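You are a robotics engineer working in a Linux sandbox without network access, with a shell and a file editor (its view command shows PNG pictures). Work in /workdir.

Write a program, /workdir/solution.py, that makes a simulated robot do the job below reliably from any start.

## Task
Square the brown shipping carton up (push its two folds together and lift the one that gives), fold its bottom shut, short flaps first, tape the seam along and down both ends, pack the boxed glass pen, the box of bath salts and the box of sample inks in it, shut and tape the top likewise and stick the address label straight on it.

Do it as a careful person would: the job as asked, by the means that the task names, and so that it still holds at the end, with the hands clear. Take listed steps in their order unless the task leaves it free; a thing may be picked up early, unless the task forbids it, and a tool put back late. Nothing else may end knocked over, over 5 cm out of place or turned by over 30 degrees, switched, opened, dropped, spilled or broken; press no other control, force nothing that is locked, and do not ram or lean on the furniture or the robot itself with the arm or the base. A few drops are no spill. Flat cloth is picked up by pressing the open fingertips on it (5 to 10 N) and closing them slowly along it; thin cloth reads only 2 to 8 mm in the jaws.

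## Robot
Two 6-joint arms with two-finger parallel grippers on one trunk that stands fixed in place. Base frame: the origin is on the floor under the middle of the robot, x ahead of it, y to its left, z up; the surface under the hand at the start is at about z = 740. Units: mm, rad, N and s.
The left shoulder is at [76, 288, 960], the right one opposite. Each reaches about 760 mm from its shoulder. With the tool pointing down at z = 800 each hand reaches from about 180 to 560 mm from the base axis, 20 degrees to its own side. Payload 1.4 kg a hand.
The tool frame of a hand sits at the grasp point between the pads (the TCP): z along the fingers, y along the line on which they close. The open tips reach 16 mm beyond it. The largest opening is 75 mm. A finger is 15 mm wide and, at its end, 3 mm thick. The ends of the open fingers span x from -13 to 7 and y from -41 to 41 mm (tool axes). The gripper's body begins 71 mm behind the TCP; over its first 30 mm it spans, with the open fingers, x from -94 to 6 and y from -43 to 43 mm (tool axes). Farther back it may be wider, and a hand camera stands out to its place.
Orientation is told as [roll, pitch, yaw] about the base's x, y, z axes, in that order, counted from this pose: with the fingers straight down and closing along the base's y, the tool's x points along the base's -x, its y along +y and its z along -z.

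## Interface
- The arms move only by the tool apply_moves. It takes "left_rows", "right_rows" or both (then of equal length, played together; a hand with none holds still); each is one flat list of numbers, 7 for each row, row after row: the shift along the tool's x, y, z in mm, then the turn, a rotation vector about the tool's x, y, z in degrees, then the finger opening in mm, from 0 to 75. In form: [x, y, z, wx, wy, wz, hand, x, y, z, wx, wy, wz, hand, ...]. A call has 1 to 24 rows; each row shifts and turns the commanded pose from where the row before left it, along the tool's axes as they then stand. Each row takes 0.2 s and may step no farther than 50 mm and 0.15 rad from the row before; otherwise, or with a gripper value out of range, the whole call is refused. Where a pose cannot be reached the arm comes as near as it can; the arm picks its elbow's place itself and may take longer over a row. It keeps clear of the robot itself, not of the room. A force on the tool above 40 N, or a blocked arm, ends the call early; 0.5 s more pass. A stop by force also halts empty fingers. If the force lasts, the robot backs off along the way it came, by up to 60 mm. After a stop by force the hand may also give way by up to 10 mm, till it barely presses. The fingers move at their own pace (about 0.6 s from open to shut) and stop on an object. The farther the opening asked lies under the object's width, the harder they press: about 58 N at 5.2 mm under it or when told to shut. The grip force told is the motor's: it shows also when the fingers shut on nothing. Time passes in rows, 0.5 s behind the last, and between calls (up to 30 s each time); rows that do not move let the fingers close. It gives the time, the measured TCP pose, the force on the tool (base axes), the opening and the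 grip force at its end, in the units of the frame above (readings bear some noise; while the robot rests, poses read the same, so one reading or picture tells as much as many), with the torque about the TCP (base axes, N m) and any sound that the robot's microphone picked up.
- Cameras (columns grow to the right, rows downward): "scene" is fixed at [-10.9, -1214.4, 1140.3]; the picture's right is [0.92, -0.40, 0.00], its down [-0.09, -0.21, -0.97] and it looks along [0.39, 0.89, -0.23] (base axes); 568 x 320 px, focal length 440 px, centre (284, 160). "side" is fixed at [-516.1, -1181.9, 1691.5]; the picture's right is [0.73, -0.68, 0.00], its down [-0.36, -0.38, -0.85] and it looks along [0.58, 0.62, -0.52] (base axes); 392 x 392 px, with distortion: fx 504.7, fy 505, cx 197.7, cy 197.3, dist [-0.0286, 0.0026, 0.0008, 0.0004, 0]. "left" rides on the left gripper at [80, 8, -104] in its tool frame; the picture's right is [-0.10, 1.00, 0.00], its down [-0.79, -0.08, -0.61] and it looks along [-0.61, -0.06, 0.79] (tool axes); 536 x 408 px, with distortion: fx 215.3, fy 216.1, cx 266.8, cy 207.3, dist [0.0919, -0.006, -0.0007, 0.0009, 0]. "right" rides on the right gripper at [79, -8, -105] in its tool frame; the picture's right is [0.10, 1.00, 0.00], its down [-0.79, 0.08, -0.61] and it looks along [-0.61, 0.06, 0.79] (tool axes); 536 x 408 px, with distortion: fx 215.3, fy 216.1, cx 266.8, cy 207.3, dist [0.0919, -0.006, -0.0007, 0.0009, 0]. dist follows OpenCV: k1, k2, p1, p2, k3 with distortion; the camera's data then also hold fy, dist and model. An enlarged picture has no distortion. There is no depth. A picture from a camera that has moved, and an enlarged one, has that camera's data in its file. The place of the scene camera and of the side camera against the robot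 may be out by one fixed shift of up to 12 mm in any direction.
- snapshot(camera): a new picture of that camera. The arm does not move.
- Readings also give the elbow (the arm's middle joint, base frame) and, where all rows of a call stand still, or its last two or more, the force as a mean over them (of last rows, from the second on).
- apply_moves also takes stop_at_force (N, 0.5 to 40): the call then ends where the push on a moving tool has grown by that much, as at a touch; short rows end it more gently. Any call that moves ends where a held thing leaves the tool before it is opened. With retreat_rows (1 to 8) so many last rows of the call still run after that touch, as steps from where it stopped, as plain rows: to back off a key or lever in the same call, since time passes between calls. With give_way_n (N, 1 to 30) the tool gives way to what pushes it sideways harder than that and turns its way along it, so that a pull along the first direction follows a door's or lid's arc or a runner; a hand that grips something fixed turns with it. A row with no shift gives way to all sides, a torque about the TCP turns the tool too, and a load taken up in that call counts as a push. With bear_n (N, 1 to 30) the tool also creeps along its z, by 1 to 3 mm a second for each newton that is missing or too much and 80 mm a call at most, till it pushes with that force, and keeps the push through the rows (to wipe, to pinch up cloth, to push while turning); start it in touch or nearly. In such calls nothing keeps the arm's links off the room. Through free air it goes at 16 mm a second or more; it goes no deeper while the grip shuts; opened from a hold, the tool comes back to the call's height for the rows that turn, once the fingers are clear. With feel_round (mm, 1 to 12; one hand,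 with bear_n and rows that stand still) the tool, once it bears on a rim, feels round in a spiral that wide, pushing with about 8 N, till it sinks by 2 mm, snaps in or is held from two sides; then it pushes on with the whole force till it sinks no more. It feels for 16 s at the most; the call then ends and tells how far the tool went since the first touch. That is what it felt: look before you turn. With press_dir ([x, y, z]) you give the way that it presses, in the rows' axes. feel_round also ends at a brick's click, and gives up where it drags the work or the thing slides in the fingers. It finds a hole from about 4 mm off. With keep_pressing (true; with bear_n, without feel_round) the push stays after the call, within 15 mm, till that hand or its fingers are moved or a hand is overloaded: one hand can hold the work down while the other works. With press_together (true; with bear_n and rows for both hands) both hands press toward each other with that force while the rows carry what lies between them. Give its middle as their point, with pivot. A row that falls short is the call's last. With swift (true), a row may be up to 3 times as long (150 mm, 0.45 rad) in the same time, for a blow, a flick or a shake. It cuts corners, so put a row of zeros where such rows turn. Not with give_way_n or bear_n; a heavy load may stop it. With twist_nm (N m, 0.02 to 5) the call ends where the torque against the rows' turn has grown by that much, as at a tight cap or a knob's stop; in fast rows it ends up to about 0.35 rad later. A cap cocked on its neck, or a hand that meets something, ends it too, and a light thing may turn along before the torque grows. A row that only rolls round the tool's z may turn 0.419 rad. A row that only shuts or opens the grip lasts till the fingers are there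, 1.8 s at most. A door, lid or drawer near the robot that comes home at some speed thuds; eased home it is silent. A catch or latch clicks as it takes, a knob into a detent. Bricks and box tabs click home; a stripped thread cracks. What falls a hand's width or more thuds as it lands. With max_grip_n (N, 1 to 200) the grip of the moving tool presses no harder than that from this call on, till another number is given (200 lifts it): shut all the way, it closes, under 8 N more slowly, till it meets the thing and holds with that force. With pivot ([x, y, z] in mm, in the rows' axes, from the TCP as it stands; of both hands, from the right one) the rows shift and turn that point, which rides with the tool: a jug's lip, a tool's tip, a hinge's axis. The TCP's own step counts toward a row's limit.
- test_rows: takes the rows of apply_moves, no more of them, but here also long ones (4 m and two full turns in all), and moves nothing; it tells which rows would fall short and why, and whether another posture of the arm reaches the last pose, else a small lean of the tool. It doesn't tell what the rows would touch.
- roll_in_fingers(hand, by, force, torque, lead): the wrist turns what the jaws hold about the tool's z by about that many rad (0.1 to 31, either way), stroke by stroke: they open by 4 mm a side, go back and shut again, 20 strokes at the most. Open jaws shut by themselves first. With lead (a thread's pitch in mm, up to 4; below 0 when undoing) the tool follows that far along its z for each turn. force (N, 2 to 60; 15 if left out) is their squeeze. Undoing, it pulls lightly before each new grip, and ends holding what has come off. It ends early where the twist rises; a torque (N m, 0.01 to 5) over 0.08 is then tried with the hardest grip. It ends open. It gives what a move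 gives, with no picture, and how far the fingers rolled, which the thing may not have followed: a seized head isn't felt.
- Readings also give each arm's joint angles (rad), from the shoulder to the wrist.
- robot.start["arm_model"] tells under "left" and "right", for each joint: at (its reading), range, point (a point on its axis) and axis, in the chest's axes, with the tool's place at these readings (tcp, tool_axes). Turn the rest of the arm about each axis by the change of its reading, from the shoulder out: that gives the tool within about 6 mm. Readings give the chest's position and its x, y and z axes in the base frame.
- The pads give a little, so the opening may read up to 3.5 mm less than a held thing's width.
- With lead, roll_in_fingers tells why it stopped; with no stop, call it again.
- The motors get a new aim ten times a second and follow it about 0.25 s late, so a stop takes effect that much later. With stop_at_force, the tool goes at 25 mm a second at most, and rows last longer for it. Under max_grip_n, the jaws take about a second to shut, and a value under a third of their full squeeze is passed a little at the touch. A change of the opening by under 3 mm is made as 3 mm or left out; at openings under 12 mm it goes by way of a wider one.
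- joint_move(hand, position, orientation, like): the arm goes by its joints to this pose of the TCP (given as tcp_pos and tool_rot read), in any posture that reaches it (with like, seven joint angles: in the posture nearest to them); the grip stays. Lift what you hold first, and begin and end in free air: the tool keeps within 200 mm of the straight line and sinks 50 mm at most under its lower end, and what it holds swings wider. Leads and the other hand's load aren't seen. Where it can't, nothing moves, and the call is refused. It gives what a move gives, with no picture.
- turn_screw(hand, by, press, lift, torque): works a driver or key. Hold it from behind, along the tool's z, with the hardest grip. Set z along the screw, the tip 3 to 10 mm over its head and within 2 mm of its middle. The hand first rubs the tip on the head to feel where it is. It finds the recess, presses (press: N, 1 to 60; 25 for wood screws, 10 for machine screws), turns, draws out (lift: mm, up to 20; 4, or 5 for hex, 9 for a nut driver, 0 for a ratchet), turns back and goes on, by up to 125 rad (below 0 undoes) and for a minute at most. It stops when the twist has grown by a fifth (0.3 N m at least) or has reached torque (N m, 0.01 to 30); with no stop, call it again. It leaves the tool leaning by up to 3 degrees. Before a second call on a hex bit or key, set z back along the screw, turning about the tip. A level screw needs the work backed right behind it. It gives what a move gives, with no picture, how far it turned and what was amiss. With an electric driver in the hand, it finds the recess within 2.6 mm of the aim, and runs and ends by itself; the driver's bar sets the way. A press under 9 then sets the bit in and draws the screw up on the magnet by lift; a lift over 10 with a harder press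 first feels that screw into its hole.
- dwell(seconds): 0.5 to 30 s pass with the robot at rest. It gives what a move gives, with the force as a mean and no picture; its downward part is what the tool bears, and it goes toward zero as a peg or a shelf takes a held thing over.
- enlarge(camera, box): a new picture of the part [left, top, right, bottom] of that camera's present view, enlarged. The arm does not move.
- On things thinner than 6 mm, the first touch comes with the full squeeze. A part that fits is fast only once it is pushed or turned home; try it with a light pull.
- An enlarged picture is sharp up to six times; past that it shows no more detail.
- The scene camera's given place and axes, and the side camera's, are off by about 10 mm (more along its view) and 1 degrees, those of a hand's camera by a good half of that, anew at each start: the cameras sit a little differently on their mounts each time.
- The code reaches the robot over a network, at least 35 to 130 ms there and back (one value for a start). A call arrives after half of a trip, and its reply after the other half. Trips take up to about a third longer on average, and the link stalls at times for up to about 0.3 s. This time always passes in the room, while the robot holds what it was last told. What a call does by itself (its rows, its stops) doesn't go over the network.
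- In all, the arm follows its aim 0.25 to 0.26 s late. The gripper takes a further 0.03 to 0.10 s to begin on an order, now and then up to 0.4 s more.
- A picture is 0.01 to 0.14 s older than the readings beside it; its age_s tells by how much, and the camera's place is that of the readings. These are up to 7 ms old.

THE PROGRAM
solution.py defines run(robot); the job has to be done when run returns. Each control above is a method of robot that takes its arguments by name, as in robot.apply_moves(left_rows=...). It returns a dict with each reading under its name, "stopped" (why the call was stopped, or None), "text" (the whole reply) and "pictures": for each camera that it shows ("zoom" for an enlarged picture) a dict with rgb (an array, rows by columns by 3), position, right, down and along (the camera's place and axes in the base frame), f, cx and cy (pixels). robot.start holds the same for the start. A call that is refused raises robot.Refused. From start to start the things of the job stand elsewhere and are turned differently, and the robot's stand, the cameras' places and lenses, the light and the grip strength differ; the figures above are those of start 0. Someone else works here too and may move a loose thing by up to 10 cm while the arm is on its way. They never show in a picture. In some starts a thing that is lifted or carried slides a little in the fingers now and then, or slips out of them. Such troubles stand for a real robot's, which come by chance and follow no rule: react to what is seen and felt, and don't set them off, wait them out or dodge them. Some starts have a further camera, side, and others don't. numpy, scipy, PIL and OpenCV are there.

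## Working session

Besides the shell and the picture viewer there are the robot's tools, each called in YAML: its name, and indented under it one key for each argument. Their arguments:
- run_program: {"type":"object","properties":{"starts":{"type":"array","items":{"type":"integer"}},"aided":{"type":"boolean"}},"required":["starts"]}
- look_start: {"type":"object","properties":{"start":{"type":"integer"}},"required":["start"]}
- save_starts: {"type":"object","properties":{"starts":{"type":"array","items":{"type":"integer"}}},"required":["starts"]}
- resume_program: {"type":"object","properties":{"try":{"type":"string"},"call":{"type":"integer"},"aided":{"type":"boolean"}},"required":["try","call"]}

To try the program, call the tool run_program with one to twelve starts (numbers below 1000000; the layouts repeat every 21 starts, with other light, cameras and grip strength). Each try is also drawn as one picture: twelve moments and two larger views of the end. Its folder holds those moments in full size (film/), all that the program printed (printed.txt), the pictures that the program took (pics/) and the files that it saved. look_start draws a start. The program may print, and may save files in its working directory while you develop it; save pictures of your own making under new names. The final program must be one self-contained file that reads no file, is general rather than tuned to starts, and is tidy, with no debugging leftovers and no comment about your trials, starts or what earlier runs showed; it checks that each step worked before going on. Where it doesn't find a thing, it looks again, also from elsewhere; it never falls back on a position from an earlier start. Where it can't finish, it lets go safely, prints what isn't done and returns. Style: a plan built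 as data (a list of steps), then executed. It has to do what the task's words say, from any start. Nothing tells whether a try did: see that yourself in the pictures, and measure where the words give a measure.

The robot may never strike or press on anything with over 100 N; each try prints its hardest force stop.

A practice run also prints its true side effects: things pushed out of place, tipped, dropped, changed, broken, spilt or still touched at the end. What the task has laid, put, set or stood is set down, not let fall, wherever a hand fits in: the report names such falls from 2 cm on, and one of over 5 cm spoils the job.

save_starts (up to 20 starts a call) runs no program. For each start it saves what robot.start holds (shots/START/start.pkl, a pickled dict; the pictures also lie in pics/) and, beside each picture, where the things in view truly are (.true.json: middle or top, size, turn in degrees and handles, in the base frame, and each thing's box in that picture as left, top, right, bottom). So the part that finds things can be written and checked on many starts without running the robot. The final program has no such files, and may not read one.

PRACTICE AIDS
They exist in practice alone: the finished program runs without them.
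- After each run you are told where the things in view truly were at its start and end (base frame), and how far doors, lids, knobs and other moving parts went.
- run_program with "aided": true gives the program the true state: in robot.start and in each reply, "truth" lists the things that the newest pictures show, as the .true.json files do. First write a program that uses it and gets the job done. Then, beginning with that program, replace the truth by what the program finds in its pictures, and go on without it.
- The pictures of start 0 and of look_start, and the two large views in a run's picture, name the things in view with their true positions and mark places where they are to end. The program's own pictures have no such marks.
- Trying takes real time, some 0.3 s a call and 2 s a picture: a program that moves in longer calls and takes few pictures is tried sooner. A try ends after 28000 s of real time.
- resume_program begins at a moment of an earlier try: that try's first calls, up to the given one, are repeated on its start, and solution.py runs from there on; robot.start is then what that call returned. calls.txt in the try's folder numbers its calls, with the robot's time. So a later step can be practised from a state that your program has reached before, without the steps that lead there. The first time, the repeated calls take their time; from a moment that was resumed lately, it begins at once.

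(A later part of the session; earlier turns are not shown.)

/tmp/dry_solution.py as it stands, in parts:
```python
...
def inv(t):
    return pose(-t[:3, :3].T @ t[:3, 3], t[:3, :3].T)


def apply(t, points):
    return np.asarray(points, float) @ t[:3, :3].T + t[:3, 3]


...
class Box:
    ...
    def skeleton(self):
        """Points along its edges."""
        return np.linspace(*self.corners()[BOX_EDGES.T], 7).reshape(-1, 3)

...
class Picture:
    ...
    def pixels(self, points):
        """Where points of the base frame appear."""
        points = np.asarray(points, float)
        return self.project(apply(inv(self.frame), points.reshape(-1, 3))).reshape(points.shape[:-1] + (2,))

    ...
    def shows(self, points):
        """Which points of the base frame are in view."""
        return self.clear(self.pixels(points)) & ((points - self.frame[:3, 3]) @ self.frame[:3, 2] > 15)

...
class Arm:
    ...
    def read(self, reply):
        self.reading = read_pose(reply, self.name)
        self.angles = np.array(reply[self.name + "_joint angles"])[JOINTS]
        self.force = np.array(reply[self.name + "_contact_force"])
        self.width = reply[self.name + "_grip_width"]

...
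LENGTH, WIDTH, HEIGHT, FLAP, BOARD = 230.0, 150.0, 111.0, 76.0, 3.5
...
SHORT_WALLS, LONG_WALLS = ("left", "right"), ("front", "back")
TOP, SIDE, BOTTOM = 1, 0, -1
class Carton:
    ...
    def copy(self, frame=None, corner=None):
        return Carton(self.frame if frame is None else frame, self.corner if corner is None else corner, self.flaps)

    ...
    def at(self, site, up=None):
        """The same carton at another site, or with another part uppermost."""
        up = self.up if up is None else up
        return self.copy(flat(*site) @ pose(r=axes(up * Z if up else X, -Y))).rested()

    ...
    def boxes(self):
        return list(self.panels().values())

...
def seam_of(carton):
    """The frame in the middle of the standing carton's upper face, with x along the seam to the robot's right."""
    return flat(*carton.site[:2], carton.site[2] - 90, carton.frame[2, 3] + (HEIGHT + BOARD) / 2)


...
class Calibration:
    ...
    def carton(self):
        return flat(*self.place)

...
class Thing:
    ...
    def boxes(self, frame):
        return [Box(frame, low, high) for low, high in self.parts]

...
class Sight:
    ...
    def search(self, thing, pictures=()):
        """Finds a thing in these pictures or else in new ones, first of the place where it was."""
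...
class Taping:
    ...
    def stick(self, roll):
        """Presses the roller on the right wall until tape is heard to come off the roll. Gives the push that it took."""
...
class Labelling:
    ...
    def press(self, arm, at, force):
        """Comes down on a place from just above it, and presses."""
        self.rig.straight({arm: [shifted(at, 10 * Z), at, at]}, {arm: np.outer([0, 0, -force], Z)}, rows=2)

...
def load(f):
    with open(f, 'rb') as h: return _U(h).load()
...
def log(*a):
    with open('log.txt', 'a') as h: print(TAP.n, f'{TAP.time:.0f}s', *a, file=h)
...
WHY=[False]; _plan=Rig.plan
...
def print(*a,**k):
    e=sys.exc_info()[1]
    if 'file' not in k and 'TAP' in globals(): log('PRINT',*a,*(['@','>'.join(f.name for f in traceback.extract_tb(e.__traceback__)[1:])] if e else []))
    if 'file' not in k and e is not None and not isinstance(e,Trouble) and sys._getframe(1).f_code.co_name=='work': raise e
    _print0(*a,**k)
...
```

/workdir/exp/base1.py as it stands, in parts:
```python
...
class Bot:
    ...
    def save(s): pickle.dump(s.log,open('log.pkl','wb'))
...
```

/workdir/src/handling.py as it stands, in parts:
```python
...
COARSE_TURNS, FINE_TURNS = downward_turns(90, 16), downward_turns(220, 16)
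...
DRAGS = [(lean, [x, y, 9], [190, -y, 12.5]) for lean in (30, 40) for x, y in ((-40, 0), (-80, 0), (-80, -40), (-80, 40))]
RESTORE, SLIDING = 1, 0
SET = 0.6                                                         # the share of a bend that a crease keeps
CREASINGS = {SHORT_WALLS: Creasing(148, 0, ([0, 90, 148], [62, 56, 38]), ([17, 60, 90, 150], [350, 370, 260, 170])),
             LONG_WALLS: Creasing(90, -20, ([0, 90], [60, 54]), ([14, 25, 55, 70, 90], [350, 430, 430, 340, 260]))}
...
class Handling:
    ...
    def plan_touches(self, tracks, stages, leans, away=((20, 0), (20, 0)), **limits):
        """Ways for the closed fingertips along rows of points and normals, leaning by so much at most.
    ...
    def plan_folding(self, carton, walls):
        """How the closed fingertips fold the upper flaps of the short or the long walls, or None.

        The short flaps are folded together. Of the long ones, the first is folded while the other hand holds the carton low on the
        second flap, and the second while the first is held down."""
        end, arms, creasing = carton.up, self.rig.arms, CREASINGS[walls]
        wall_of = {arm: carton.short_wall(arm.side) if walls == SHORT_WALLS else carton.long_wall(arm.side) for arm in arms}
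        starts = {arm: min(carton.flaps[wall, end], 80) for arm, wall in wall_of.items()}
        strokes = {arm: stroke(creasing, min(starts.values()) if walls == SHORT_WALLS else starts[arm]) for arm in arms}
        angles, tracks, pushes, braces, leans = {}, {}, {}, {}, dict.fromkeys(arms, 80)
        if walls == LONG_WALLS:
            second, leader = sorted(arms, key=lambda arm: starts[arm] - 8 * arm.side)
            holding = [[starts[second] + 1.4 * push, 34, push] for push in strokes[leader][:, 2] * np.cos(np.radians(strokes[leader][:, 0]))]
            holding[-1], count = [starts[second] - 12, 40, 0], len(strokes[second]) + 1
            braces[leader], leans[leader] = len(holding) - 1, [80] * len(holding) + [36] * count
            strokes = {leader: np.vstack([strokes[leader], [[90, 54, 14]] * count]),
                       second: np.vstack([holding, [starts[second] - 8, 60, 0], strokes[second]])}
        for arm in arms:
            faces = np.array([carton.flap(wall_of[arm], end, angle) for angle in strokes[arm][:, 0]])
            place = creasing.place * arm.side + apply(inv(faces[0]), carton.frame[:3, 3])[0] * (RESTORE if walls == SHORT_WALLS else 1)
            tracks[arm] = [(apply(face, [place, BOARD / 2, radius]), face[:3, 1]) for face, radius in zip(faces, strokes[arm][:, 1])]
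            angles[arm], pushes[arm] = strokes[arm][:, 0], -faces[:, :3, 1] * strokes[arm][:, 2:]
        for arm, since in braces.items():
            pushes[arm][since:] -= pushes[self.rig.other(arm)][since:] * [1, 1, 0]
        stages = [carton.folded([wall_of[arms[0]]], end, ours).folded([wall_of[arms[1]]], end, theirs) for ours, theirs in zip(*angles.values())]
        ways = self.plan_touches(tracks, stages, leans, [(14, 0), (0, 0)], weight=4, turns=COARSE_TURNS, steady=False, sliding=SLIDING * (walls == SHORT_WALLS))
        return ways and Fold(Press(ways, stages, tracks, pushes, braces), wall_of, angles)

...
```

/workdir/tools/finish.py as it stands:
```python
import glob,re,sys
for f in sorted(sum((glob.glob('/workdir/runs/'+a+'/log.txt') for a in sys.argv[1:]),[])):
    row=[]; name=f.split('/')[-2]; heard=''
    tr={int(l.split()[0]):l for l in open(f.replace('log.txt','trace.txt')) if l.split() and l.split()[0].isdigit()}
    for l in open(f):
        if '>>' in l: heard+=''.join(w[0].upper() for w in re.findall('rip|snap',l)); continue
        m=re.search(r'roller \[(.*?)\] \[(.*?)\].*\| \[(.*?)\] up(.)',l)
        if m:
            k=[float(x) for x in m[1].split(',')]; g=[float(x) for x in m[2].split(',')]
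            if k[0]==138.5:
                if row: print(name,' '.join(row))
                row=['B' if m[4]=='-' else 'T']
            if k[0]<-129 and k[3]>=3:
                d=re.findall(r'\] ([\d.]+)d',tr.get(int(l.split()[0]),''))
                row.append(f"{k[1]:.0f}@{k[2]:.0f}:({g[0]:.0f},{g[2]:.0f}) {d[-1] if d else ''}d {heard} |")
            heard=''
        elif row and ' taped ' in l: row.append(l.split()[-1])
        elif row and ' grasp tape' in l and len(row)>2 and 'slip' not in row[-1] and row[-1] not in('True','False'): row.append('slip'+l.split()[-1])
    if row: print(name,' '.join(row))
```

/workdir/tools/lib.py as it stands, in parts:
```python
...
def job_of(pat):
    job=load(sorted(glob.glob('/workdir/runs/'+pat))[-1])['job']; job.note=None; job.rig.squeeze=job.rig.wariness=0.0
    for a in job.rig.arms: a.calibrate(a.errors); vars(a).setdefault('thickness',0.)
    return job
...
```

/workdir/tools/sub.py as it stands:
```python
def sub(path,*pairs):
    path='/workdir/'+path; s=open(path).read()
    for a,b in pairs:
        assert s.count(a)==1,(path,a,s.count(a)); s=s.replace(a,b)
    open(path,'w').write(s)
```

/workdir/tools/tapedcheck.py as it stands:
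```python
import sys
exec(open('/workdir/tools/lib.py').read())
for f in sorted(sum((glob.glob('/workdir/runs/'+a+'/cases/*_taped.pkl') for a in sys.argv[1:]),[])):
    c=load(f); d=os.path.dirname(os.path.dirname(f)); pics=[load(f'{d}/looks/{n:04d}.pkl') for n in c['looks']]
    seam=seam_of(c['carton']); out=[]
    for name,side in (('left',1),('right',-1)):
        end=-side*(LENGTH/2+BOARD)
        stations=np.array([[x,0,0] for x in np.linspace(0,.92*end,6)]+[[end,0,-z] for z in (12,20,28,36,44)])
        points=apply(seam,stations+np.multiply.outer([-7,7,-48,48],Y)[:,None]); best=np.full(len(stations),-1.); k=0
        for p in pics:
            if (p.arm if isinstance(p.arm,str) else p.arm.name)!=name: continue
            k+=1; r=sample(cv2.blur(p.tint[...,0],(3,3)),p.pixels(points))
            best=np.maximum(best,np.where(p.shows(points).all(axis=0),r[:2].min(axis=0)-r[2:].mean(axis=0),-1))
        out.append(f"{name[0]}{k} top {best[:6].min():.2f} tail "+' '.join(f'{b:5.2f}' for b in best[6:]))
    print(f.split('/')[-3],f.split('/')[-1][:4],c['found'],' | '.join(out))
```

```bash
cd /workdir; cut -c1-170 runs/095_start59/log.txt | grep -v PRINT | tail -13
```

```text
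241 483s   seen [433.6, -159.1, 6.0] up-1.00 c83.1 [0,0,2,0] [0,1,0,1] cpu1
241 483s   true [431.4, -159.3, 5.5] up-1.00 c83.9 [0,0,0,0] [0,0,1,0] 
247 496s   . arrived l[-0.9  1.3 -3.7] r[0.9 0.5 0.8] | [431.4, -159.3, 5.5] up-1.00 c83.9 [0,0,0,0] [0,0,1,0]
248 497s   . borne 0.0 [0.0, 0.0, 0.0] [0.0, 0.0, 0.0] l[-1.3  0.  -1.1] r[-0.4 -1.7 -1.2] | [431.4, -159.3, 5.5] up-1.00 c83.9 [0,0,0,0] [0,0,1,0]
249 498s   . borne 0.4 [-0.0, -2.5, -0.7] [0.0, 2.9, -0.8] l[-2.1 -2.5 -1.5] r[-1.1  1.5 -1.8] | [431.3, -159.7, 5.4] up-1.00 c83.6 [0,6,0,8] [0,0,1,0]
250 499s   . borne 0.9 [-0.1, -4.2, -1.3] [0.1, 4.9, -1.5] l[-2.5 -0.5 -1.3] r[-1.3  1.2 -2.3] | [430.9, -159.8, 5.3] up-1.00 c81.5 [0,13,0,13] [0,0,1,0]
251 500s   . borne 1.4 [-0.1, -4.4, -1.8] [0.1, 4.9, -2.0] l[-3.  -0.2 -1.1] r[-0.8  0.9 -0.7] | [431.4, -159.4, 5.5] up-1.00 c80.9 [-1,20,0,20] [0,0,1,0]
252 502s   . borne 1.8 [-0.1, -4.1, -2.3] [0.1, 4.5, -2.6] l[-2.1  0.3 -0.2] r[-1.  -1.4 -0.2] | [431.5, -159.3, 5.5] up-1.00 c80.9 [-2,26,-2,26] [0,0,1,0]
253 502s   . borne 2.2 [-0.1, -3.9, -2.9] [0.1, 4.4, -3.3] l[-2.3  0.4  0.3] r[-0.8 -2.4  0.9] | [431.5, -159.4, 5.5] up-1.00 c81.0 [-3,33,-3,33] [0,0,1,0]
254 504s   . borne 2.7 [-0.1, -3.6, -3.5] [0.1, 4.4, -4.3] l[-2.5  0.1  1.1] r[-0.2 -3.2  0.2] | [431.9, -159.2, 5.3] up-1.00 c81.0 [-4,41,-5,40] [0,0,1,0]
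255 505s   . borne 3.2 [-0.1, -3.2, -4.1] [0.1, 4.2, -5.3] l[0.4 0.6 2.6] r[ 1.8 -3.9 -0.3] | [433.4, -159.9, 5.1] up-1.00 c81.8 [-5,50,-6,46] [0,0,2,0]
256 506s   . borne 3.6 [-0.0, -2.8, -4.7] [0.1, 3.6, -6.1] l[2.8 0.6 1.7] r[ 0.6 -3.  -2.2] | [433.8, -158.9, 4.7] up-1.00 c84.3 [-4,60,-6,54] [0,0,2,0]
257 507s IMPATIENT
```

```bash
cd /workdir && cat > /tmp/t.py <<'E'
import glob,re,sys,numpy as np
for f in sorted(glob.glob('/workdir/runs/08[4-9]_*/log.txt')+glob.glob('/workdir/runs/09*/log.txt')):
    step=None; rows=[]
    for l in open(f):
        if ' STEP ' in l: step=int(l.split()[3])
        if step not in (10,17): continue
        if 'arrived' in l: rows=[]
        m=re.search(r'borne (\S+) \[(.*?)\] \[(.*?)\]',l)
        if m and 0.8<float(m[1])<3.3: rows.append([np.linalg.norm(eval(m[2])),np.linalg.norm(eval(m[3]))])
        if ('folded' in l or 'IMPAT' in l) and rows: r=np.array(rows); print(f.split('/')[-2],step,r.min(0).round(1),'minmax',r.max(1).min().round(1),end=' ; '); rows=[]
    print()
E
python3 /tmp/t.py
```

```text
084_start13 10 [4.1 3.2] minmax 4.1 ; 084_start13 17 [4.2 3.6] minmax 4.2 ; 
084_start14 10 [4.5 3.6] minmax 4.5 ; 

084_start16 10 [3.5 4.1] minmax 4.1 ; 084_start16 17 [3.8 4.4] minmax 4.4 ; 
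084_start22 10 [3.6 3.4] minmax 3.7 ; 084_start22 17 [4.1 2.6] minmax 4.1 ; 
084_start32 10 [2.4 3.6] minmax 3.7 ; 084_start32 17 [3.7 3.1] minmax 3.7 ; 
085_start17 10 [3.8 3.4] minmax 3.8 ; 085_start17 17 [3.4 3.3] minmax 3.4 ; 
085_start18 10 [3.7 3. ] minmax 3.7 ; 
085_start19 10 [5.8 4.5] minmax 5.8 ; 085_start19 10 [0.  1.1] minmax 1.1 ; 
085_start21 10 [3.4 3.3] minmax 3.4 ; 085_start21 17 [4.4 3.6] minmax 4.4 ; 
085_start35 10 [3.3 3.4] minmax 3.5 ; 
085_start36 10 [2.5 2.7] minmax 2.7 ; 085_start36 17 [4.  3.5] minmax 4.2 ; 
086_start24 10 [3.8 3.5] minmax 3.8 ; 086_start24 17 [3.6 4.1] minmax 4.1 ; 
086_start25 10 [3.8 2.8] minmax 3.8 ; 086_start25 17 [3.7 4.2] minmax 4.2 ; 
086_start38 10 [3.5 3.1] minmax 3.5 ; 086_start38 17 [2.  0.9] minmax 2.0 ; 
086_start39 10 [4.5 3.1] minmax 4.5 ; 086_start39 17 [3.7 4.3] minmax 4.3 ; 
086_start40 10 [2.9 3.8] minmax 3.8 ; 086_start40 17 [3.5 3.4] minmax 3.5 ; 
086_start56 10 [4.3 2.7] minmax 4.3 ; 086_start56 17 [3.3 3.1] minmax 3.3 ; 
087_start26 10 [1.1 0.9] minmax 1.1 ; 087_start26 17 [3.4 3.1] minmax 3.4 ; 
087_start27 10 [3.7 2.9] minmax 3.7 ; 087_start27 17 [3.5 4.5] minmax 4.5 ; 
087_start28 10 [2. 1.] minmax 2.0 ; 087_start28 17 [3.2 3.2] minmax 3.4 ; 
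087_start30 10 [2.1 2.3] minmax 2.3 ; 087_start30 17 [1.  3.2] minmax 3.2 ; 
087_start31 10 [0.8 2.6] minmax 2.6 ; 087_start31 17 [3.2 3.3] minmax 3.3 ; 
087_start33 10 [3.4 1.2] minmax 3.4 ; 087_start33 17 [3.6 3.8] minmax 3.8 ; 

089_start42 10 [4.3 3.2] minmax 4.3 ; 089_start42 17 [4.2 3.9] minmax 4.2 ; 
089_start44 10 [3.7 3.4] minmax 3.7 ; 089_start44 17 [3.3 3.3] minmax 3.3 ; 
089_start47 10 [3.7 3.6] minmax 3.7 ; 089_start47 17 [3.2 3.5] minmax 3.5 ; 
089_start57 10 [3.4 3.9] minmax 3.9 ; 089_start57 17 [3.4 3.5] minmax 3.9 ; 
089_start59 10 [0.1 0.4] minmax 0.4 ; 089_start59 10 [0. 0.] minmax 0.0 ; 
089_start61 10 [2.8 3.9] minmax 3.9 ; 089_start61 17 [3.7 3.4] minmax 3.7 ; 
090_start59 10 [4.5 4.6] minmax 4.6 ; 
091_start59 10 [4.7 5. ] minmax 5.0 ; 
092_start59 10 [0.1 0.2] minmax 0.2 ; 

094_start59 10 [0.9 0.9] minmax 0.9 ; 
095_start59 10 [4.4 5.1] minmax 5.1 ; 
```

```bash
cd /workdir && python3 - <<'E'
exec(open('/workdir/tools/sub.py').read())
sub('src/handling.py',
('''            place = creasing.place * arm.side + apply(inv(faces[0]), carton.frame[:3, 3])[0] * (RESTORE if walls == SHORT_WALLS else 1)
            tracks[arm] = [(apply(face, [place, BOARD / 2, radius]), face[:3, 1]) for face, radius in zip(faces, strokes[arm][:, 1])]
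''','''            tracks[arm] = [(apply(face, [creasing.place * arm.side, BOARD / 2, radius]), face[:3, 1]) for face, radius in zip(faces, strokes[arm][:, 1])]
'''),
('''        ways = self.plan_touches(tracks, stages, leans, [(14, 0), (0, 0)], weight=4, turns=COARSE_TURNS, steady=False, sliding=SLIDING * (walls == SHORT_WALLS))''',
'''        askew = end == BOTTOM and walls == SHORT_WALLS and abs(carton.corner - 90) > 3
        ways = self.plan_touches(tracks, stages, leans, [(14, 0), (0, 0)], weight=4, turns=COARSE_TURNS, steady=False, sliding=15 * askew)'''),
('''RESTORE, SLIDING = 1, 0
''',''),
('''        The short flaps are folded together. Of the long ones, the first is folded while the other hand holds the carton low on the
        second flap, and the second while the first is held down."""''',
'''        The short flaps are folded together; a tube that stands askew would collapse between sliding fingertips. Of the long ones, the
        first is folded while the other hand holds the carton low on the second flap, and the second while the first is held down."""'''))
E
cat > /tmp/t.py <<'E'
exec(open('/workdir/tools/lib.py').read())
for f in sorted(glob.glob('/workdir/runs/08[5679]_*/ck_*_s10.pkl')):
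  job=job_of(f[len('/workdir/runs/'):]); out=[]
  for corner in (84,96):
    c=job.hands.carton.copy(corner=corner).at(job.sites[BOTTOM])
    p=job.hands.plan_folding(c,SHORT_WALLS)
    out.append(' '.join(str(np.degrees(np.arcsin(-w.poses[1:5,2,2])).round().astype(int))+'%d'%np.degrees(np.abs(np.diff(w.qs,axis=0)).max()) for arm,w in p.press.ways.items()) if p else None)
  print(f.split('/')[-2],job.sites[BOTTOM],*out,sep=' | ')
E
python3 /tmp/t.py
```

```text
085_start17 | [ 430 -170    3] | [ 8  8  8 24]41 [ 7  7  7 23]31 | None
085_start18 | [ 430 -170    3] | [ 8  8  8 24]41 [ 7  7  7 41]43 | None
085_start19 | [ 430 -185    3] | [ 8  8  8 24]40 [ 7  7  7 34]47 | None
085_start21 | [ 415 -170    3] | [ 8  8  8 24]42 [ 7  7  7 34]51 | [ 8  8  8 24]40 [ 7  7  7 34]49
085_start35 | [ 430 -170    3] | [ 8  8  8 24]41 [ 7  7  7 41]44 | None
085_start36 | [ 430 -185    3] | [ 8  8  8 24]40 [ 7  7  7 34]47 | None
086_start24 | [ 430 -170    3] | [ 7  7  7 23]38 [ 8  8  8 24]43 | None
086_start25 | [ 430 -170    3] | [ 8  8  8 24]43 [ 7  7  7 23]31 | None
086_start38 | [ 430 -170    3] | [ 8  8  8 24]41 [ 7  7  7 23]31 | None
086_start39 | [ 430 -170    3] | [ 8  8  8 24]43 [ 7  7  7 41]43 | None
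086_start40 | [ 430 -185    3] | [ 8  8  8 24]40 [ 7  7  7 34]45 | None
086_start56 | [ 430 -170    3] | [ 8  8  8 24]41 [ 7  7  7 23]31 | None
087_start26 | [ 430 -170    3] | [ 8  8  8 24]41 [ 7  7  7 41]43 | None
087_start27 | [ 430 -170    3] | [ 8  8  8 24]41 [ 7  7  7 41]43 | None
087_start28 | [ 430 -170    3] | [ 8  8  8 24]43 [ 7  7  7 23]31 | None
087_start30 | [ 475 -140    3] | [ 8  8  8 24]44 [ 7  7  7 23]32 | None
087_start31 | [ 430 -170    3] | [ 8  8  8 24]43 [ 7  7  7 41]43 | None
087_start33 | [ 430 -170    3] | [ 8  8  8 24]43 [ 7  7  7 23]31 | None
089_start42 | [ 415 -170    3] | [ 8  8  8 24]42 [ 7  7  7 34]49 | [ 8  8  8 24]41 [ 7  7  7 34]48
089_start44 | [ 430 -170    3] | [ 8  8  8 24]41 [ 7  7  7 41]43 | None
089_start47 | [ 430 -170    3] | [ 8  8  8 24]41 [ 7  7  7 41]44 | None
089_start57 | [ 430 -185    3] | [ 8  8  8 24]40 [ 7  7  7 34]46 | None
089_start59 | [ 430 -170    3] | [ 7  7  7 34]50 [ 8  8  8 24]43 | None
089_start61 | [ 430 -185    3] | [ 8  8  8 24]40 [ 7  7  7 34]46 | None
```

```bash
cd /workdir && grep -B6 -A2 "BAD" runs/089_start42/log.txt | cut -c1-200 | head -50; python3 tools/finish.py '089_*' | cut -c1-260; python3 tools/tapedcheck.py '089_start42' | cut -c1-260
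```

```text
193 358s   . bent 72.8 l[ 0.7  0.2 -0.4] r[ 0.5 -1.4  0.3] | [376.2, -218.5, 3.4] up0.00 c71.5 [0,0,0,0] [0,0,0,0]
197 366s   . bent 114.0 l[ 0.4 -0.7 -0. ] r[-1.1  2.9 -6.8] | [372.0, -161.5, 2.7] up-0.00 c118.5 [0,0,0,0] [0,0,0,1]
198 369s   . bent 114.0 l[-2.1 -3.2  3.1] r[-1.4  2.6 -6.6] | [372.0, -161.7, 2.7] up-0.00 c118.5 [0,0,0,0] [0,0,0,1]
199 372s   . bent 136.0 l[-1.1 -2.6  2.1] r[-1.5 -9.5  0.6] | [371.3, -144.4, 2.6] up0.00 c135.0 [0,0,0,0] [0,0,0,1]
201 393s   . bent 90.0 l[ 0.2 -2.7  2.7] r[ 0.5  0.1 -1. ] | [373.7, -195.1, 2.6] up-0.00 c92.4 [0,0,0,0] [0,0,0,1]
205 397s   seen [373.7, -195.0, 2.3] up0.00 c92.3 [10,11,0,0] [0,0,0,2] cpu0
205 397s   true [373.7, -195.1, 2.6] up-0.00 c92.4 [0,0,0,0] [0,0,0,1] BAD
205 397s   end True cpu1
205 397s CHECKPOINT s9
205 397s STEP 9 stand the carton bottom up
211 411s   . arrived l[-0.3  0.2 -0.7] r[ 1.9 -1.2  1.9] | [373.7, -195.1, 2.6] up-0.00 c92.4 [0,0,0,0] [0,0,0,1]
213 414s   . clamped l[-6.  -3.1  3.7] r[0.1 2.5 0.1] | [372.1, -194.9, 3.8] up-0.00 c89.4 [0,0,0,0] [0,0,0,1]
215 423s   . carried l[ 0.9 -0.6  4.3] r[-2.8  5.7  1.1] | [410.4, -167.3, 0.6] up-1.00 c90.9 [0,0,0,0] [0,0,0,1]
220 434s   seen [410.5, -168.8, 0.9] up-1.00 c90.4 [9,11,2,-1] [2,2,2,2] cpu1
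220 434s   true [410.4, -168.1, 1.6] up-1.00 c91.1 [0,0,0,0] [1,0,0,1] BAD
220 434s   end True cpu2
220 434s CHECKPOINT s10
089_start42 B -18@30:(-131,-18) 1.9d  | -48@30:(-132,-48) 2.1d R | -48@46:(-133,-44) 2.1d  | -48@52:(-135,-44) 1.8d S | slip2 False
089_start42 B -18@30:(-131,-16) 1.6d R | -48@30:(-131,-46) 1.5d R | -48@46:(-127,-44) 0.9d  | -48@52:(-128,-43) 0.5d S | slip1 True
089_start42 T -24@36:(-132,-20) 1.7d R | -48@36:(-132,-44) 1.6d R | -48@46:(-133,-42) 1.4d  | -48@52:(-134,-41) 0.9d S | slip0 True
089_start44 B -18@36:(-127,-14) 1.9d R | -48@36:(-126,-44) 2.0d  | -48@46:(-126,-42) 2.1d R | -48@52:(-128,-42) 1.8d S | slip1 True
089_start44 T -18@36:(-132,-16) 1.7d R | -48@36:(-132,-45) 1.5d R | -48@46:(-133,-42) 1.6d  | -48@52:(-134,-41) 1.3d S | slip0 True
089_start47 B -18@36:(-131,-13) 2.1d R | -48@36:(-131,-45) 1.9d R | -48@46:(-132,-43) 1.8d  | -48@52:(-133,-42) 1.7d S | slip1 True
089_start47 T -24@36:(-128,-20) 1.9d R | -48@36:(-128,-44) 1.8d R | -48@46:(-129,-41) 1.5d  | -48@52:(-130,-40) 1.6d S | slip1 True
089_start57 B -18@36:(-131,-14) 2.1d R | -48@36:(-132,-43) 1.8d R | -48@46:(-131,-43) 1.9d  | -48@52:(-133,-42) 1.8d S | slip0 True
089_start57 T -24@36:(-128,-19) 1.8d R | -48@36:(-128,-43) 2.0d R | -48@46:(-129,-42) 1.5d  | -48@52:(-130,-41) 1.4d S | slip1 True
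089_start61 B -18@36:(-132,-12) 2.8d R | -48@36:(-132,-42) 2.6d R | -48@46:(-133,-42) 2.0d  | -48@52:(-135,-40) 2.6d S | slip1 True
089_start61 T -24@36:(-129,-17) 2.2d R | -48@36:(-129,-41) 2.2d R | -48@46:(-130,-40) 2.0d R | -48@52:(-132,-39) 1.9d S | slip0 True
089_start42 0423 False l1 top 0.21 tail  0.18  0.21  0.18  0.16  0.19 | r4 top -1.00 tail  0.17  0.16  0.17  0.17  0.17
089_start42 0513 True l1 top 0.18 tail  0.22  0.20  0.17  0.16  0.20 | r4 top -1.00 tail  0.20  0.18  0.18  0.18  0.19
089_start42 0952 True l1 top 0.19 tail  0.19  0.18  0.17  0.15  0.17 | r4 top 0.21 tail  0.22  0.21  0.22  0.21  0.22
```

```bash
cd /workdir && cat src/sight.py; cat tools/tapedcheck.py
```

```text
# ----------------------------------------------------------------------------------------------------------------------
# Finding things in pictures
# ----------------------------------------------------------------------------------------------------------------------

TABLE_SIZE = np.array([700.0, 1300])
AREAS = [("left", (250, 550), (-50, 420)), ("left", (450, 780), (-120, 380)), ("right", (250, 600), (-780, -420)),
         ("right", (450, 800), (-780, -250)), ("right", (250, 700), (-450, 0))]


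def steps_across(picture, image, frames, length):
    """For each frame, by how much an image of the table grows across a line along the frame's y, summed along that line."""
    points = frames[:, None] @ np.array([[side, y, 0, 1] for side in (-7, 7) for y in np.linspace(0, length, 60)])[..., None]
    points = points[..., :3, 0].reshape(len(frames), 2, -1, 3)
    steps = np.diff(sample(cv2.blur(image, (3, 3)), picture.pixels(points)), axis=1)[:, 0]
    return (np.clip(steps, -0.1, 0.1) * picture.shows(points).all(axis=1)).sum(axis=1)


def find_table(pictures, nearest):
    """The frame at the near right corner of the table, on which something lies at this distance ahead."""
    fronts = np.array([flat(x, -250, yaw) @ pose(-650 * Y) for x in np.arange(120, nearest + 25, 4) for yaw in np.arange(-4, 4.1, 0.8)])
    front = fronts[sum(steps_across(picture, picture.like("grey") / 4, fronts, 1200) for picture in pictures).argmax()]
    corners = np.array([front @ pose(Y * y) for y in np.arange(-160, 161, 5)])
    sides = sum(np.abs(steps_across(picture, channel, corners @ flat(0, y, -90, 0), 600)) for picture in pictures
                for channel in np.moveaxis(np.log(picture.colour), -1, 0) for y in (0, TABLE_SIZE[1]))
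    return corners[sides.argmax()]


def board_face(frame):
    return [Box(frame @ pose(r=rot(Y, 28)), [0, -210, 0], [3, 210, 300])]


def find_board(pictures, table):
    """The frame in the middle of the foot of the board with the instructions, or None."""
    frames = [nudged(table, [450, TABLE_SIZE[1] / 2, yaw]) for yaw in (-6, 0, 6)]
    frame = sweep(pictures[::2], "white", board_face, frames, 180, 15)
    fit = fit_outline(pictures, "white", lambda x: board_face(nudged(frame, x)), [15, 15, 5], searches=(12, 6, 3))
    return nudged(frame, fit.x) if fit.share > 0.5 and fit.count > 100 else None


def room_boxes(table, board):
    """The board with its stand, and the wall beyond the table's left edge."""
    return [Box(board @ pose(r=rot(Y, 28)), [-6, -218, -20], [40, 218, 310]), Box(board, [90, -218, 0], [300, 218, 200]),
            Box(table, [-600, TABLE_SIZE[1] + 70, -700], [900, 1700, 1300])]


def best_views(pictures, points, count=2):
    """The pictures that show most of these points from nearest."""
    def worth(picture):
        return picture.shows(points).mean() ** 2 / np.linalg.norm(points.mean(axis=0) - picture.frame[:3, 3])
    return [picture for picture in sorted(pictures, key=worth, reverse=True)[:count] if worth(picture) > 0]


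def refined(thing, pictures, frame, others=()):
    """Where a thing lies that is expected within 15 mm of a frame, or None. It may seem a little raised, as the arms sag."""
    pictures = best_views(pictures, np.vstack([box.corners() for box in thing.marks(frame)[-2:]]))
    if not pictures:
        return None
    frame = sweep(pictures, thing.colour, thing.marks, [nudged(frame, [0, 0, yaw]) for yaw in (0, -5, 5, -10, 10)], 12, 4)
    fit = fit_outline(pictures, thing.colour, lambda x: thing.marks(frame @ twist(x)), [15, 15, 5, 1, 1, 10],
                      [*others, *thing.shades(frame)], (12, 9, 5, 3))
    sure = fit.share > 0.72 and fit.count > 20 and fit.spread[:2].max() < 6 and fit.spread[5] < 2.5
    return frame @ twist(fit.x * [1, 1, 1, 0, 0, 1]) if sure else None


def found_near(thing, pictures, frame, reach, others=()):
    """Where a thing lies that may be turned in any way, within so many mm of a frame, or None."""
    views = best_views(pictures, frame[:3, 3] + SIGNS * [reach, reach, 0], 3)
    frame = sweep(views, thing.colour, thing.marks, [nudged(frame, [0, 0, yaw]) for yaw in thing.yaws], reach, 10)
    return refined(thing, pictures, frame, others)


def fit_grasp(picture, thing, grasp):
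    """The grasp, near to this one, in which a hand's picture shows the thing that it holds; or None."""
    for _ in range(2):
        frame = picture.tool @ inv(grasp)
        fit = fit_outline([picture], thing.colour, lambda x: thing.marks(frame @ grasp @ twist(x) @ inv(grasp)),
                          [4, 1, 4, 0.5, 2.5, 0.5], thing.shades(frame), (7, 4, 3))
        grasp = grasp @ inv(twist(fit.x))
    return grasp if fit.share > 0.8 and fit.count > 12 else None


def patches(picture, colour, height, others):
    """The patches of a colour that may be things with their tops at this height, as their numbers of pixels and their middles."""
    mask = (picture.like(colour) > (0.85 if colour == "white" else 0.6)) & ~picture.hidden
    _, _, stats, middles = cv2.connectedComponentsWithStats(mask.astype(np.uint8))
    counts, middles, eye = stats[:, cv2.CC_STAT_AREA], picture.on_plane(np.nan_to_num(middles), height), picture.frame[:3, 3]
    areas = counts * (((middles - eye) @ picture.frame[:3, 2]) / picture.focal[0]) ** 2
    good = (counts > 50) & (areas > 700) & (areas < 22000) & np.all([box.entry(eye, middles - eye) > 1.3 for box in others], axis=0)
    return list(zip(counts[good], middles[good]))


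def varied(carton, x):
    """The carton shifted on the table, turned, sheared and with its flaps bent, by the numbers in x."""
    result = carton.copy(corner=carton.corner + x[3]).at(carton.site + x[:3])
    result.flaps = {flap: angle + by for (flap, angle), by in zip(carton.flaps.items(), x[4:])}
    return result


def fit_carton(pictures, carton, others):
    """Lays the carton's outline on pictures. Gives the carton and the fit."""
    loose = 4.0 if carton.corner > 8 else 0.1
    spread = [15, 15, 6, 2 * loose, *(loose if angle < 70 else 0.1 for angle in carton.flaps.values())]
    fit = fit_outline(pictures, "card", lambda x: varied(carton, x).boxes(), spread, others)
    return varied(carton, fit.x), fit


def flap_angle(pictures, carton, flap, expected):
    """The angle at which the free edges of a flap lie best on edges in the pictures, and whether they show well there."""
    angles, half = np.arange(-20, 111, 1.5), (WIDTH if flap[0] in SHORT_WALLS else LENGTH) / 2 - 3
    rim = [[x, 0, FLAP] for x in np.linspace(6 - half, half - 6, 14)] + [[x, 0, z] for x in (-half, half) for z in np.linspace(30, FLAP - 4, 7)]
    points, onward = np.array([[apply(carton.flap(*flap, angle), rim + step) for angle in angles] for step in (0 * Z, np.repeat([X, Z], 14, axis=0))])
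    others, scores = [box for name, box in carton.panels().items() if name != flap], 0
    for picture in pictures:
        eye, pixels = picture.frame[:3, 3], picture.pixels(points)
        shown = picture.shows(points) & ~np.any([box.entry(eye, points - eye) < 0.98 for box in others], axis=0)
        across = unit(picture.pixels(onward) - pixels)[..., None, ::-1] * [-1, 1]
        profiles = sample(cv2.GaussianBlur(picture.brightness, (0, 0), 0.7), pixels[..., None, :] + np.c_[-3:4] * across)
        scores += np.where(shown, np.minimum(np.abs(np.diff(profiles)).max(axis=-1) / 0.3, 1), 0.33).mean(axis=1) / len(pictures)
    best = (gaussian_filter1d(scores, 1) + 0.05 * np.exp(-((angles - expected) / 10) ** 2)).argmax()
    return angles[best], scores[best] > 0.42


class Sight:
    """Finds the things on the table, and the carton, with the hands' cameras."""

    def __init__(self, rig):
        self.rig, self.table = rig, None

    def on_table(self, points, margin=0.0):
        local = apply(inv(self.table), points)[..., :2]
        return ((local > margin) & (local < TABLE_SIZE - margin)).all(axis=-1)

    def place(self, thing, frame):
        thing.frame = frame
        self.rig.obstacles[thing.name] = thing.boxes(frame)

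    def scan(self, hand, xs, ys):
        """A picture of a part of the table."""
        points = np.array([[x, y, TABLE + 20] for x in np.linspace(*xs, 4) for y in np.linspace(*ys, 4)])
        return self.rig.watch(getattr(self.rig, hand), points, (280, 480), (45, 90))

    def spot(self, thing, pictures):
        """Searches pictures for a thing anywhere on the table. Gives its frame, or None."""
        found = [patch for picture in pictures for patch in patches(picture, thing.colour, TABLE + thing.size[2], self.rig.obstacles["room"])]
        tried = []
        for _, near in sorted(found, key=lambda patch: -patch[0]):
            if len(tried) < 5 and self.on_table(near, -30) and all(np.linalg.norm(near - place) > 50 for place in tried):
                tried.append(near)
                frame = found_near(thing, pictures, thing.lying(*near[:2], 0), max(0.35 * thing.size[0], 50), self.rig.besides(thing.name, "unseen"))
                if frame is not None:
                    return frame
        return None

    def search(self, thing, pictures=()):
        """Finds a thing in these pictures or else in new ones, first of the place where it was."""
        areas = AREAS * 2
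        if thing.frame is not None:
            x, y = thing.frame[:2, 3]
            areas = [("left" if y > -100 else "right", (x - 130, x + 130), (y - 130, y + 130))] * 2 + AREAS
        frame = self.spot(thing, pictures)
        if frame is None:
            frame = first((self.spot(thing, [self.scan(*area)]) for area in areas), f"the {thing.name} is not found")
        self.place(thing, frame)

    def relook(self, arm, thing):
        """Looks at a thing from where the hand is. Tells whether it lies where it was thought to."""
        before, pictures = thing.frame, [self.rig.look(arm)]
        frame = refined(thing, pictures, thing.lying(*before[:2, 3], heading(before[:, 0])), self.rig.besides(thing.name, "unseen"))
        if frame is None:
            self.search(thing, pictures)
        else:
            self.place(thing, frame)
        distance, angle = gap(before, thing.frame)
        return frame is not None and distance < 7 and angle < 5

    def inspect(self, arm, thing):
        """Looks at a thing from above."""
        self.rig.watch(arm, thing.marks(thing.frame)[0].corners(), (150, 230), (55, 85))
        self.relook(arm, thing)

    def grasp_of(self, arm, thing):
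        """How the hand's camera sees it hold a thing, or None."""
        picture, grasp = self.rig.look(arm), thing.grasp if thing.seen_grasp is None else thing.seen_grasp
        found = fit_grasp(picture, thing, grasp)
        if found is None and thing.seen_grasp is not None:
            frames = [picture.tool @ pose(r=rot(Y, angle)) @ inv(grasp) for angle in (0, -6, 6, -12, 12, -20, 20)]
            frame = sweep([picture], thing.colour, thing.marks, frames, 21, 3, picture.tool[:3, [0, 2]].T)
            found = fit_grasp(picture, thing, inv(frame) @ picture.tool)
        return found

    def carton_in(self, pictures, guesses):
        """The carton as these pictures show it, or None. It is taken to be much like one of the guesses."""
        others, best = self.rig.besides("carton"), (0.7, None)
        for reach, step, yaws in ((20, 5, range(-6, 7, 3)), (140, 14, range(-42, 43, 7))):
            for guess in guesses:
                frames = [guess.at(guess.site + [0, 0, yaw]).frame for yaw in yaws]
                frame = sweep(pictures, "card", lambda frame: guess.copy(frame).boxes(), frames, reach, step)
                carton, fit = fit_carton(pictures, guess.copy(frame), others)
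                if fit.count > 60 and fit.share > best[0]:
                    best = fit.share, carton
                if best[0] > 0.88:
                    break
            if best[1]:
                return best[1]
        return None

    def measure(self, guesses, flaps=()):
        """The carton, with the angles of these flaps, as a picture of each hand's camera shows it near the first guess; or None."""
        found = None
        for farther in (0, 50, 110):
            pictures = [self.rig.watch(arm, guesses[0].corners(), (290 + farther, 400 + farther), (40, 75)) for arm in self.rig.arms]
            carton = self.carton_in(pictures, guesses)
            if carton:
                found, sure = carton, {}
                for flap in flaps:
                    carton.flaps[flap], sure[flap] = flap_angle(pictures, carton, flap, guesses[0].flaps[flap])
                if all(sure.values()):
                    break
        return found

    def strays(self, guesses):
        """Searches one part of the table after another for a carton like the guesses, and gives the sites at which one shows."""
        for hand, xs, ys in AREAS:
            with self.rig.without(carton=[Box(self.table, [0, 0, 0], [*TABLE_SIZE, HEIGHT + FLAP])]):
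                pictures = [self.scan(hand, xs, ys)]
            frames = [guesses[0].at([np.mean(xs), np.mean(ys), yaw]).frame for yaw in range(-90, 90, 10)]
            site = guesses[0].copy(sweep(pictures, "card", lambda frame: guesses[0].copy(frame).boxes(), frames, 300, 20)).site
            carton = self.carton_in(pictures, [guess.at(site) for guess in guesses])
            if carton and self.on_table(carton.frame[:3, 3]):
                self.rig.obstacles["carton"] = carton.boxes()
                yield carton.site

    def find_carton(self, guesses, flaps):
        """Finds the carton where it is expected, or else anywhere on the table."""
        elsewhere = (self.measure([guess.at(site) for guess in guesses], flaps) for site in self.strays(guesses))
        return self.measure(guesses, flaps) or first(elsewhere, "the carton is not found")

    def taped(self, carton, lenient):
        """Whether tape, which is redder than the card, runs along the whole seam and down both ends."""
        seam = seam_of(carton)
        for arm in self.rig.arms:
            end = -arm.side * (LENGTH / 2 + BOARD)
            stations = np.array([[x, 0, 0] for x in np.linspace(0, 0.92 * end, 6)] + [[end, 0, -z] for z in (12, 20, 28)])
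            points = apply(seam, stations + np.multiply.outer([-7, 7, -48, 48], Y)[:, None])
            bearing, seen = heading(seam[:3, 0] * end), np.zeros(len(stations), bool)
            for elevations, swing in (((25, 48), 45), ((45, 62), 35), ((15, 35), 65), ((30, 70), 70)):
                picture = self.rig.watch(arm, points[:, 2:].reshape(-1, 3), (190, 330), elevations, (bearing - swing, bearing + swing))
                redness = sample(cv2.blur(picture.tint[..., 0], (3, 3)), picture.pixels(points))
                seen |= picture.shows(points).all(axis=0) & (redness[:2].min(axis=0) > redness[2:].mean(axis=0) + 0.045)
                if seen.all():
                    break
            if seen.sum() < len(seen) - lenient:
                return False
        return True

    def inside(self, arm, thing, carton):
        """Whether a thing shows through the carton's opening."""
        picture, mouth = self.rig.look(arm), seam_of(carton)
        v, u = np.nonzero((picture.like(thing.colour) > 0.5) & ~picture.hidden)
        if len(u) < 150:
            return False
        places = apply(inv(mouth), picture.on_plane(np.column_stack([u, v]), thing.frame[2, 3] + thing.size[2] / 2))
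        return (np.abs(places[:, :2]) < [LENGTH / 2, WIDTH / 2]).all(axis=1).sum() > 150
import sys
exec(open('/workdir/tools/lib.py').read())
for f in sorted(sum((glob.glob('/workdir/runs/'+a+'/cases/*_taped.pkl') for a in sys.argv[1:]),[])):
    c=load(f); d=os.path.dirname(os.path.dirname(f)); pics=[load(f'{d}/looks/{n:04d}.pkl') for n in c['looks']]
    seam=seam_of(c['carton']); out=[]
    for name,side in (('left',1),('right',-1)):
        end=-side*(LENGTH/2+BOARD)
        stations=np.array([[x,0,0] for x in np.linspace(0,.92*end,6)]+[[end,0,-z] for z in (12,20,28,36,44)])
        points=apply(seam,stations+np.multiply.outer([-7,7,-48,48],Y)[:,None]); best=np.full(len(stations),-1.); k=0
        for p in pics:
            if (p.arm if isinstance(p.arm,str) else p.arm.name)!=name: continue
            k+=1; r=sample(cv2.blur(p.tint[...,0],(3,3)),p.pixels(points))
            best=np.maximum(best,np.where(p.shows(points).all(axis=0),r[:2].min(axis=0)-r[2:].mean(axis=0),-1))
        out.append(f"{name[0]}{k} top {best[:6].min():.2f} tail "+' '.join(f'{b:5.2f}' for b in best[6:]))
    print(f.split('/')[-3],f.split('/')[-1][:4],c['found'],' | '.join(out))
```

```bash
cd /workdir && cat > /tmp/t.py <<'E'
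exec(open('/workdir/tools/lib.py').read())
job=job_of('089_start44/ck_*_s10.pkl'); WHY[0]='print'
for corner in (96,94,92,90):
    c=job.hands.carton.copy(corner=corner).at(job.sites[BOTTOM]); print(corner)
    p=job.hands.plan_folding(c,SHORT_WALLS)
    print(p and ' '.join(str(np.degrees(np.arcsin(-w.poses[:,2,2])).round().astype(int))+'%d'%np.degrees(np.abs(np.diff(w.qs,axis=0)).max()) for arm,w in p.press.ways.items()))
E
python3 /tmp/t.py | cut -c1-200; grep -n "WHY" -A12 exp/common.py | head -60
```

```text
96
  no plan left 12 layers: 10:2['touched'] 11:2['touched']
None
94
  no plan left 12 layers: 9:3['touched'] 10:4['touched'] 11:4['touched']
[ 8  8  8  8 24 35 48 48 65 65 65 65]44 [ 7  7  7  7 41 56 63 63 63 84 84 84]44
92
  no plan left 12 layers: 8:3['touched']
[42 42 42 42 42 42 57 57 65 65 65 65]20 [34 34 34 46 46 63 63 63 63 84 84 84]21
90
  no plan left 12 layers: 8:2['arm']
[31 31 31 42 42 42 57 57 65 65 65 65]20 [34 34 34 46 46 63 63 63 63 84 84 84]21
```

```bash
cd /workdir && python3 - <<'E'
exec(open('/workdir/tools/sub.py').read())
sub('src/handling.py',
('''        askew = end == BOTTOM and walls == SHORT_WALLS and abs(carton.corner - 90) > 3
''',''),
('''        end, arms, creasing = carton.up, self.rig.arms, CREASINGS[walls]
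''','''        askew = carton.up == BOTTOM and walls == SHORT_WALLS and abs(carton.corner - 90) > 3
        carton, end, arms, creasing = carton.copy(corner=90), carton.up, self.rig.arms, CREASINGS[walls]
'''))
E
cat > /tmp/t.py <<'E'
exec(open('/workdir/tools/lib.py').read())
for f in sorted(glob.glob('/workdir/runs/089_start42/cases/*_taped.pkl'))[:2]:
    c=load(f); d=os.path.dirname(os.path.dirname(f)); pics=[load(f'{d}/looks/{n:04d}.pkl') for n in c['looks']]
    seam=seam_of(c['carton']); print(c['looks'])
    for p in pics:
        name=p.arm if isinstance(p.arm,str) else p.arm.name; side=1 if name=='left' else -1
        end=-side*(LENGTH/2+BOARD)
        stations=np.array([[x,0,0] for x in np.linspace(0,.92*end,6)]+[[end,0,-z] for z in (12,20,28)])
        points=apply(seam,stations+np.multiply.outer([-7,7,-48,48],Y)[:,None])
        print(name,p.frame[:3,3].round(),p.shows(points).astype(int).tolist())
E
python3 /tmp/t.py; python3 - <<'E'
import pickle,glob
E

```

```text
[415, 417, 419, 421, 423]
left [ 311.   58. 1087.] [[1, 1, 1, 1, 1, 1, 1, 1, 1], [1, 1, 1, 1, 1, 1, 1, 1, 1], [1, 1, 1, 1, 1, 1, 1, 1, 1], [1, 1, 1, 1, 1, 1, 1, 1, 1]]
right [ 456. -431. 1080.] [[0, 1, 1, 1, 1, 1, 1, 1, 1], [1, 1, 1, 1, 1, 1, 1, 1, 1], [1, 1, 1, 1, 1, 1, 1, 1, 1], [1, 1, 1, 1, 1, 1, 1, 1, 1]]
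right [ 490. -360. 1075.] [[0, 0, 1, 1, 1, 1, 1, 1, 1], [1, 1, 1, 1, 1, 1, 1, 1, 1], [0, 0, 1, 1, 1, 1, 1, 1, 1], [1, 1, 1, 0, 0, 1, 1, 1, 1]]
right [ 435. -412. 1021.] [[0, 0, 0, 1, 1, 1, 1, 1, 1], [0, 0, 1, 1, 1, 1, 1, 1, 1], [1, 1, 1, 1, 1, 1, 1, 1, 1], [1, 1, 1, 1, 1, 1, 1, 1, 1]]
right [ 434. -410. 1011.] [[1, 1, 1, 1, 1, 1, 1, 1, 1], [0, 0, 1, 1, 1, 1, 1, 1, 1], [1, 1, 1, 1, 1, 1, 1, 1, 1], [1, 1, 1, 1, 1, 1, 1, 1, 1]]
[505, 507, 509, 511, 513]
left [ 306.   23. 1064.] [[1, 1, 1, 1, 1, 1, 1, 1, 1], [1, 1, 1, 1, 1, 1, 1, 1, 1], [1, 1, 1, 1, 1, 1, 1, 1, 1], [1, 1, 1, 1, 1, 1, 1, 1, 1]]
right [ 462. -417. 1015.] [[0, 0, 0, 1, 1, 1, 1, 1, 1], [0, 0, 1, 1, 1, 1, 1, 1, 1], [1, 1, 1, 1, 1, 1, 1, 1, 1], [1, 1, 1, 1, 1, 1, 1, 1, 1]]
right [ 490. -369. 1067.] [[0, 0, 1, 1, 1, 1, 1, 1, 1], [1, 1, 1, 1, 1, 1, 1, 1, 1], [0, 1, 1, 1, 1, 1, 1, 1, 1], [1, 1, 0, 0, 1, 1, 1, 1, 1]]
right [ 484. -439. 1016.] [[0, 0, 0, 1, 1, 1, 1, 1, 1], [0, 1, 1, 1, 1, 1, 1, 1, 1], [1, 1, 1, 1, 1, 1, 1, 1, 1], [1, 1, 1, 1, 1, 1, 1, 1, 1]]
right [ 482. -397. 1075.] [[0, 1, 1, 1, 1, 1, 1, 1, 1], [1, 1, 1, 1, 1, 1, 1, 1, 1], [1, 1, 1, 1, 1, 1, 1, 1, 1], [1, 1, 1, 1, 1, 1, 1, 1, 1]]
```

```bash
cd /workdir && cat tools/looks.py; cat > /tmp/t.py <<'E'
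exec(open('/workdir/tools/lib.py').read())
ims=[]
for f in ['0205','0220']:
    c=load(f'/workdir/runs/089_start42/cases/{f}_carton.pkl'); pics=[load(f'/workdir/runs/089_start42/looks/{n:04d}.pkl') for n in c['looks']]
    for p in pics:
        im=np.ascontiguousarray(p.rgb).copy()
        for b in c['found'].boxes():
            for q in p.pixels(b.skeleton()): 
                if np.isfinite(q).all() and abs(q).max()<2000: cv2.circle(im,tuple(int(k) for k in q),1,(255,0,0),-1)
        ims.append(im)
from PIL import Image
Image.fromarray(np.vstack([np.hstack(ims[:2]),np.hstack(ims[2:4])])).save('/tmp/m.png')
E
python3 /tmp/t.py
```

```text
# looks.py RUN n1 n2 ... : sheet of saved looks -> /tmp/m.png
import sys
exec(open('/workdir/tools/lib.py').read())
d=glob.glob('/workdir/runs/'+sys.argv[1])[0]; ns=[int(a) for a in sys.argv[2:]]
sheet([load(f'{d}/looks/{n:04d}.pkl').rgb.astype(np.uint8) for n in ns],min(len(ns),int(os.environ.get('C',2))))Traceback (most recent call last):
    typemode, rawmode, color_modes = _fromarray_typemap[typekey]
                                     ~~~~~~~~~~~~~~~~~~^^^^^^^^^
KeyError: ((1, 1, 3), '<f4')

The above exception was the direct cause of the following exception:

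Traceback (most recent call last):
  File "/tmp/t.py", line 12, in <module>
    Image.fromarray(np.vstack([np.hstack(ims[:2]),np.hstack(ims[2:4])])).save('/tmp/m.png')
    ~~~~~~~~~~~~~~~^^^^^^^^^^^^^^^^^^^^^^^^^^^^^^^^^^^^^^^^^^^^^^^^^^^^^
TypeError: Cannot handle this data type: (1, 1, 3), <f4
```

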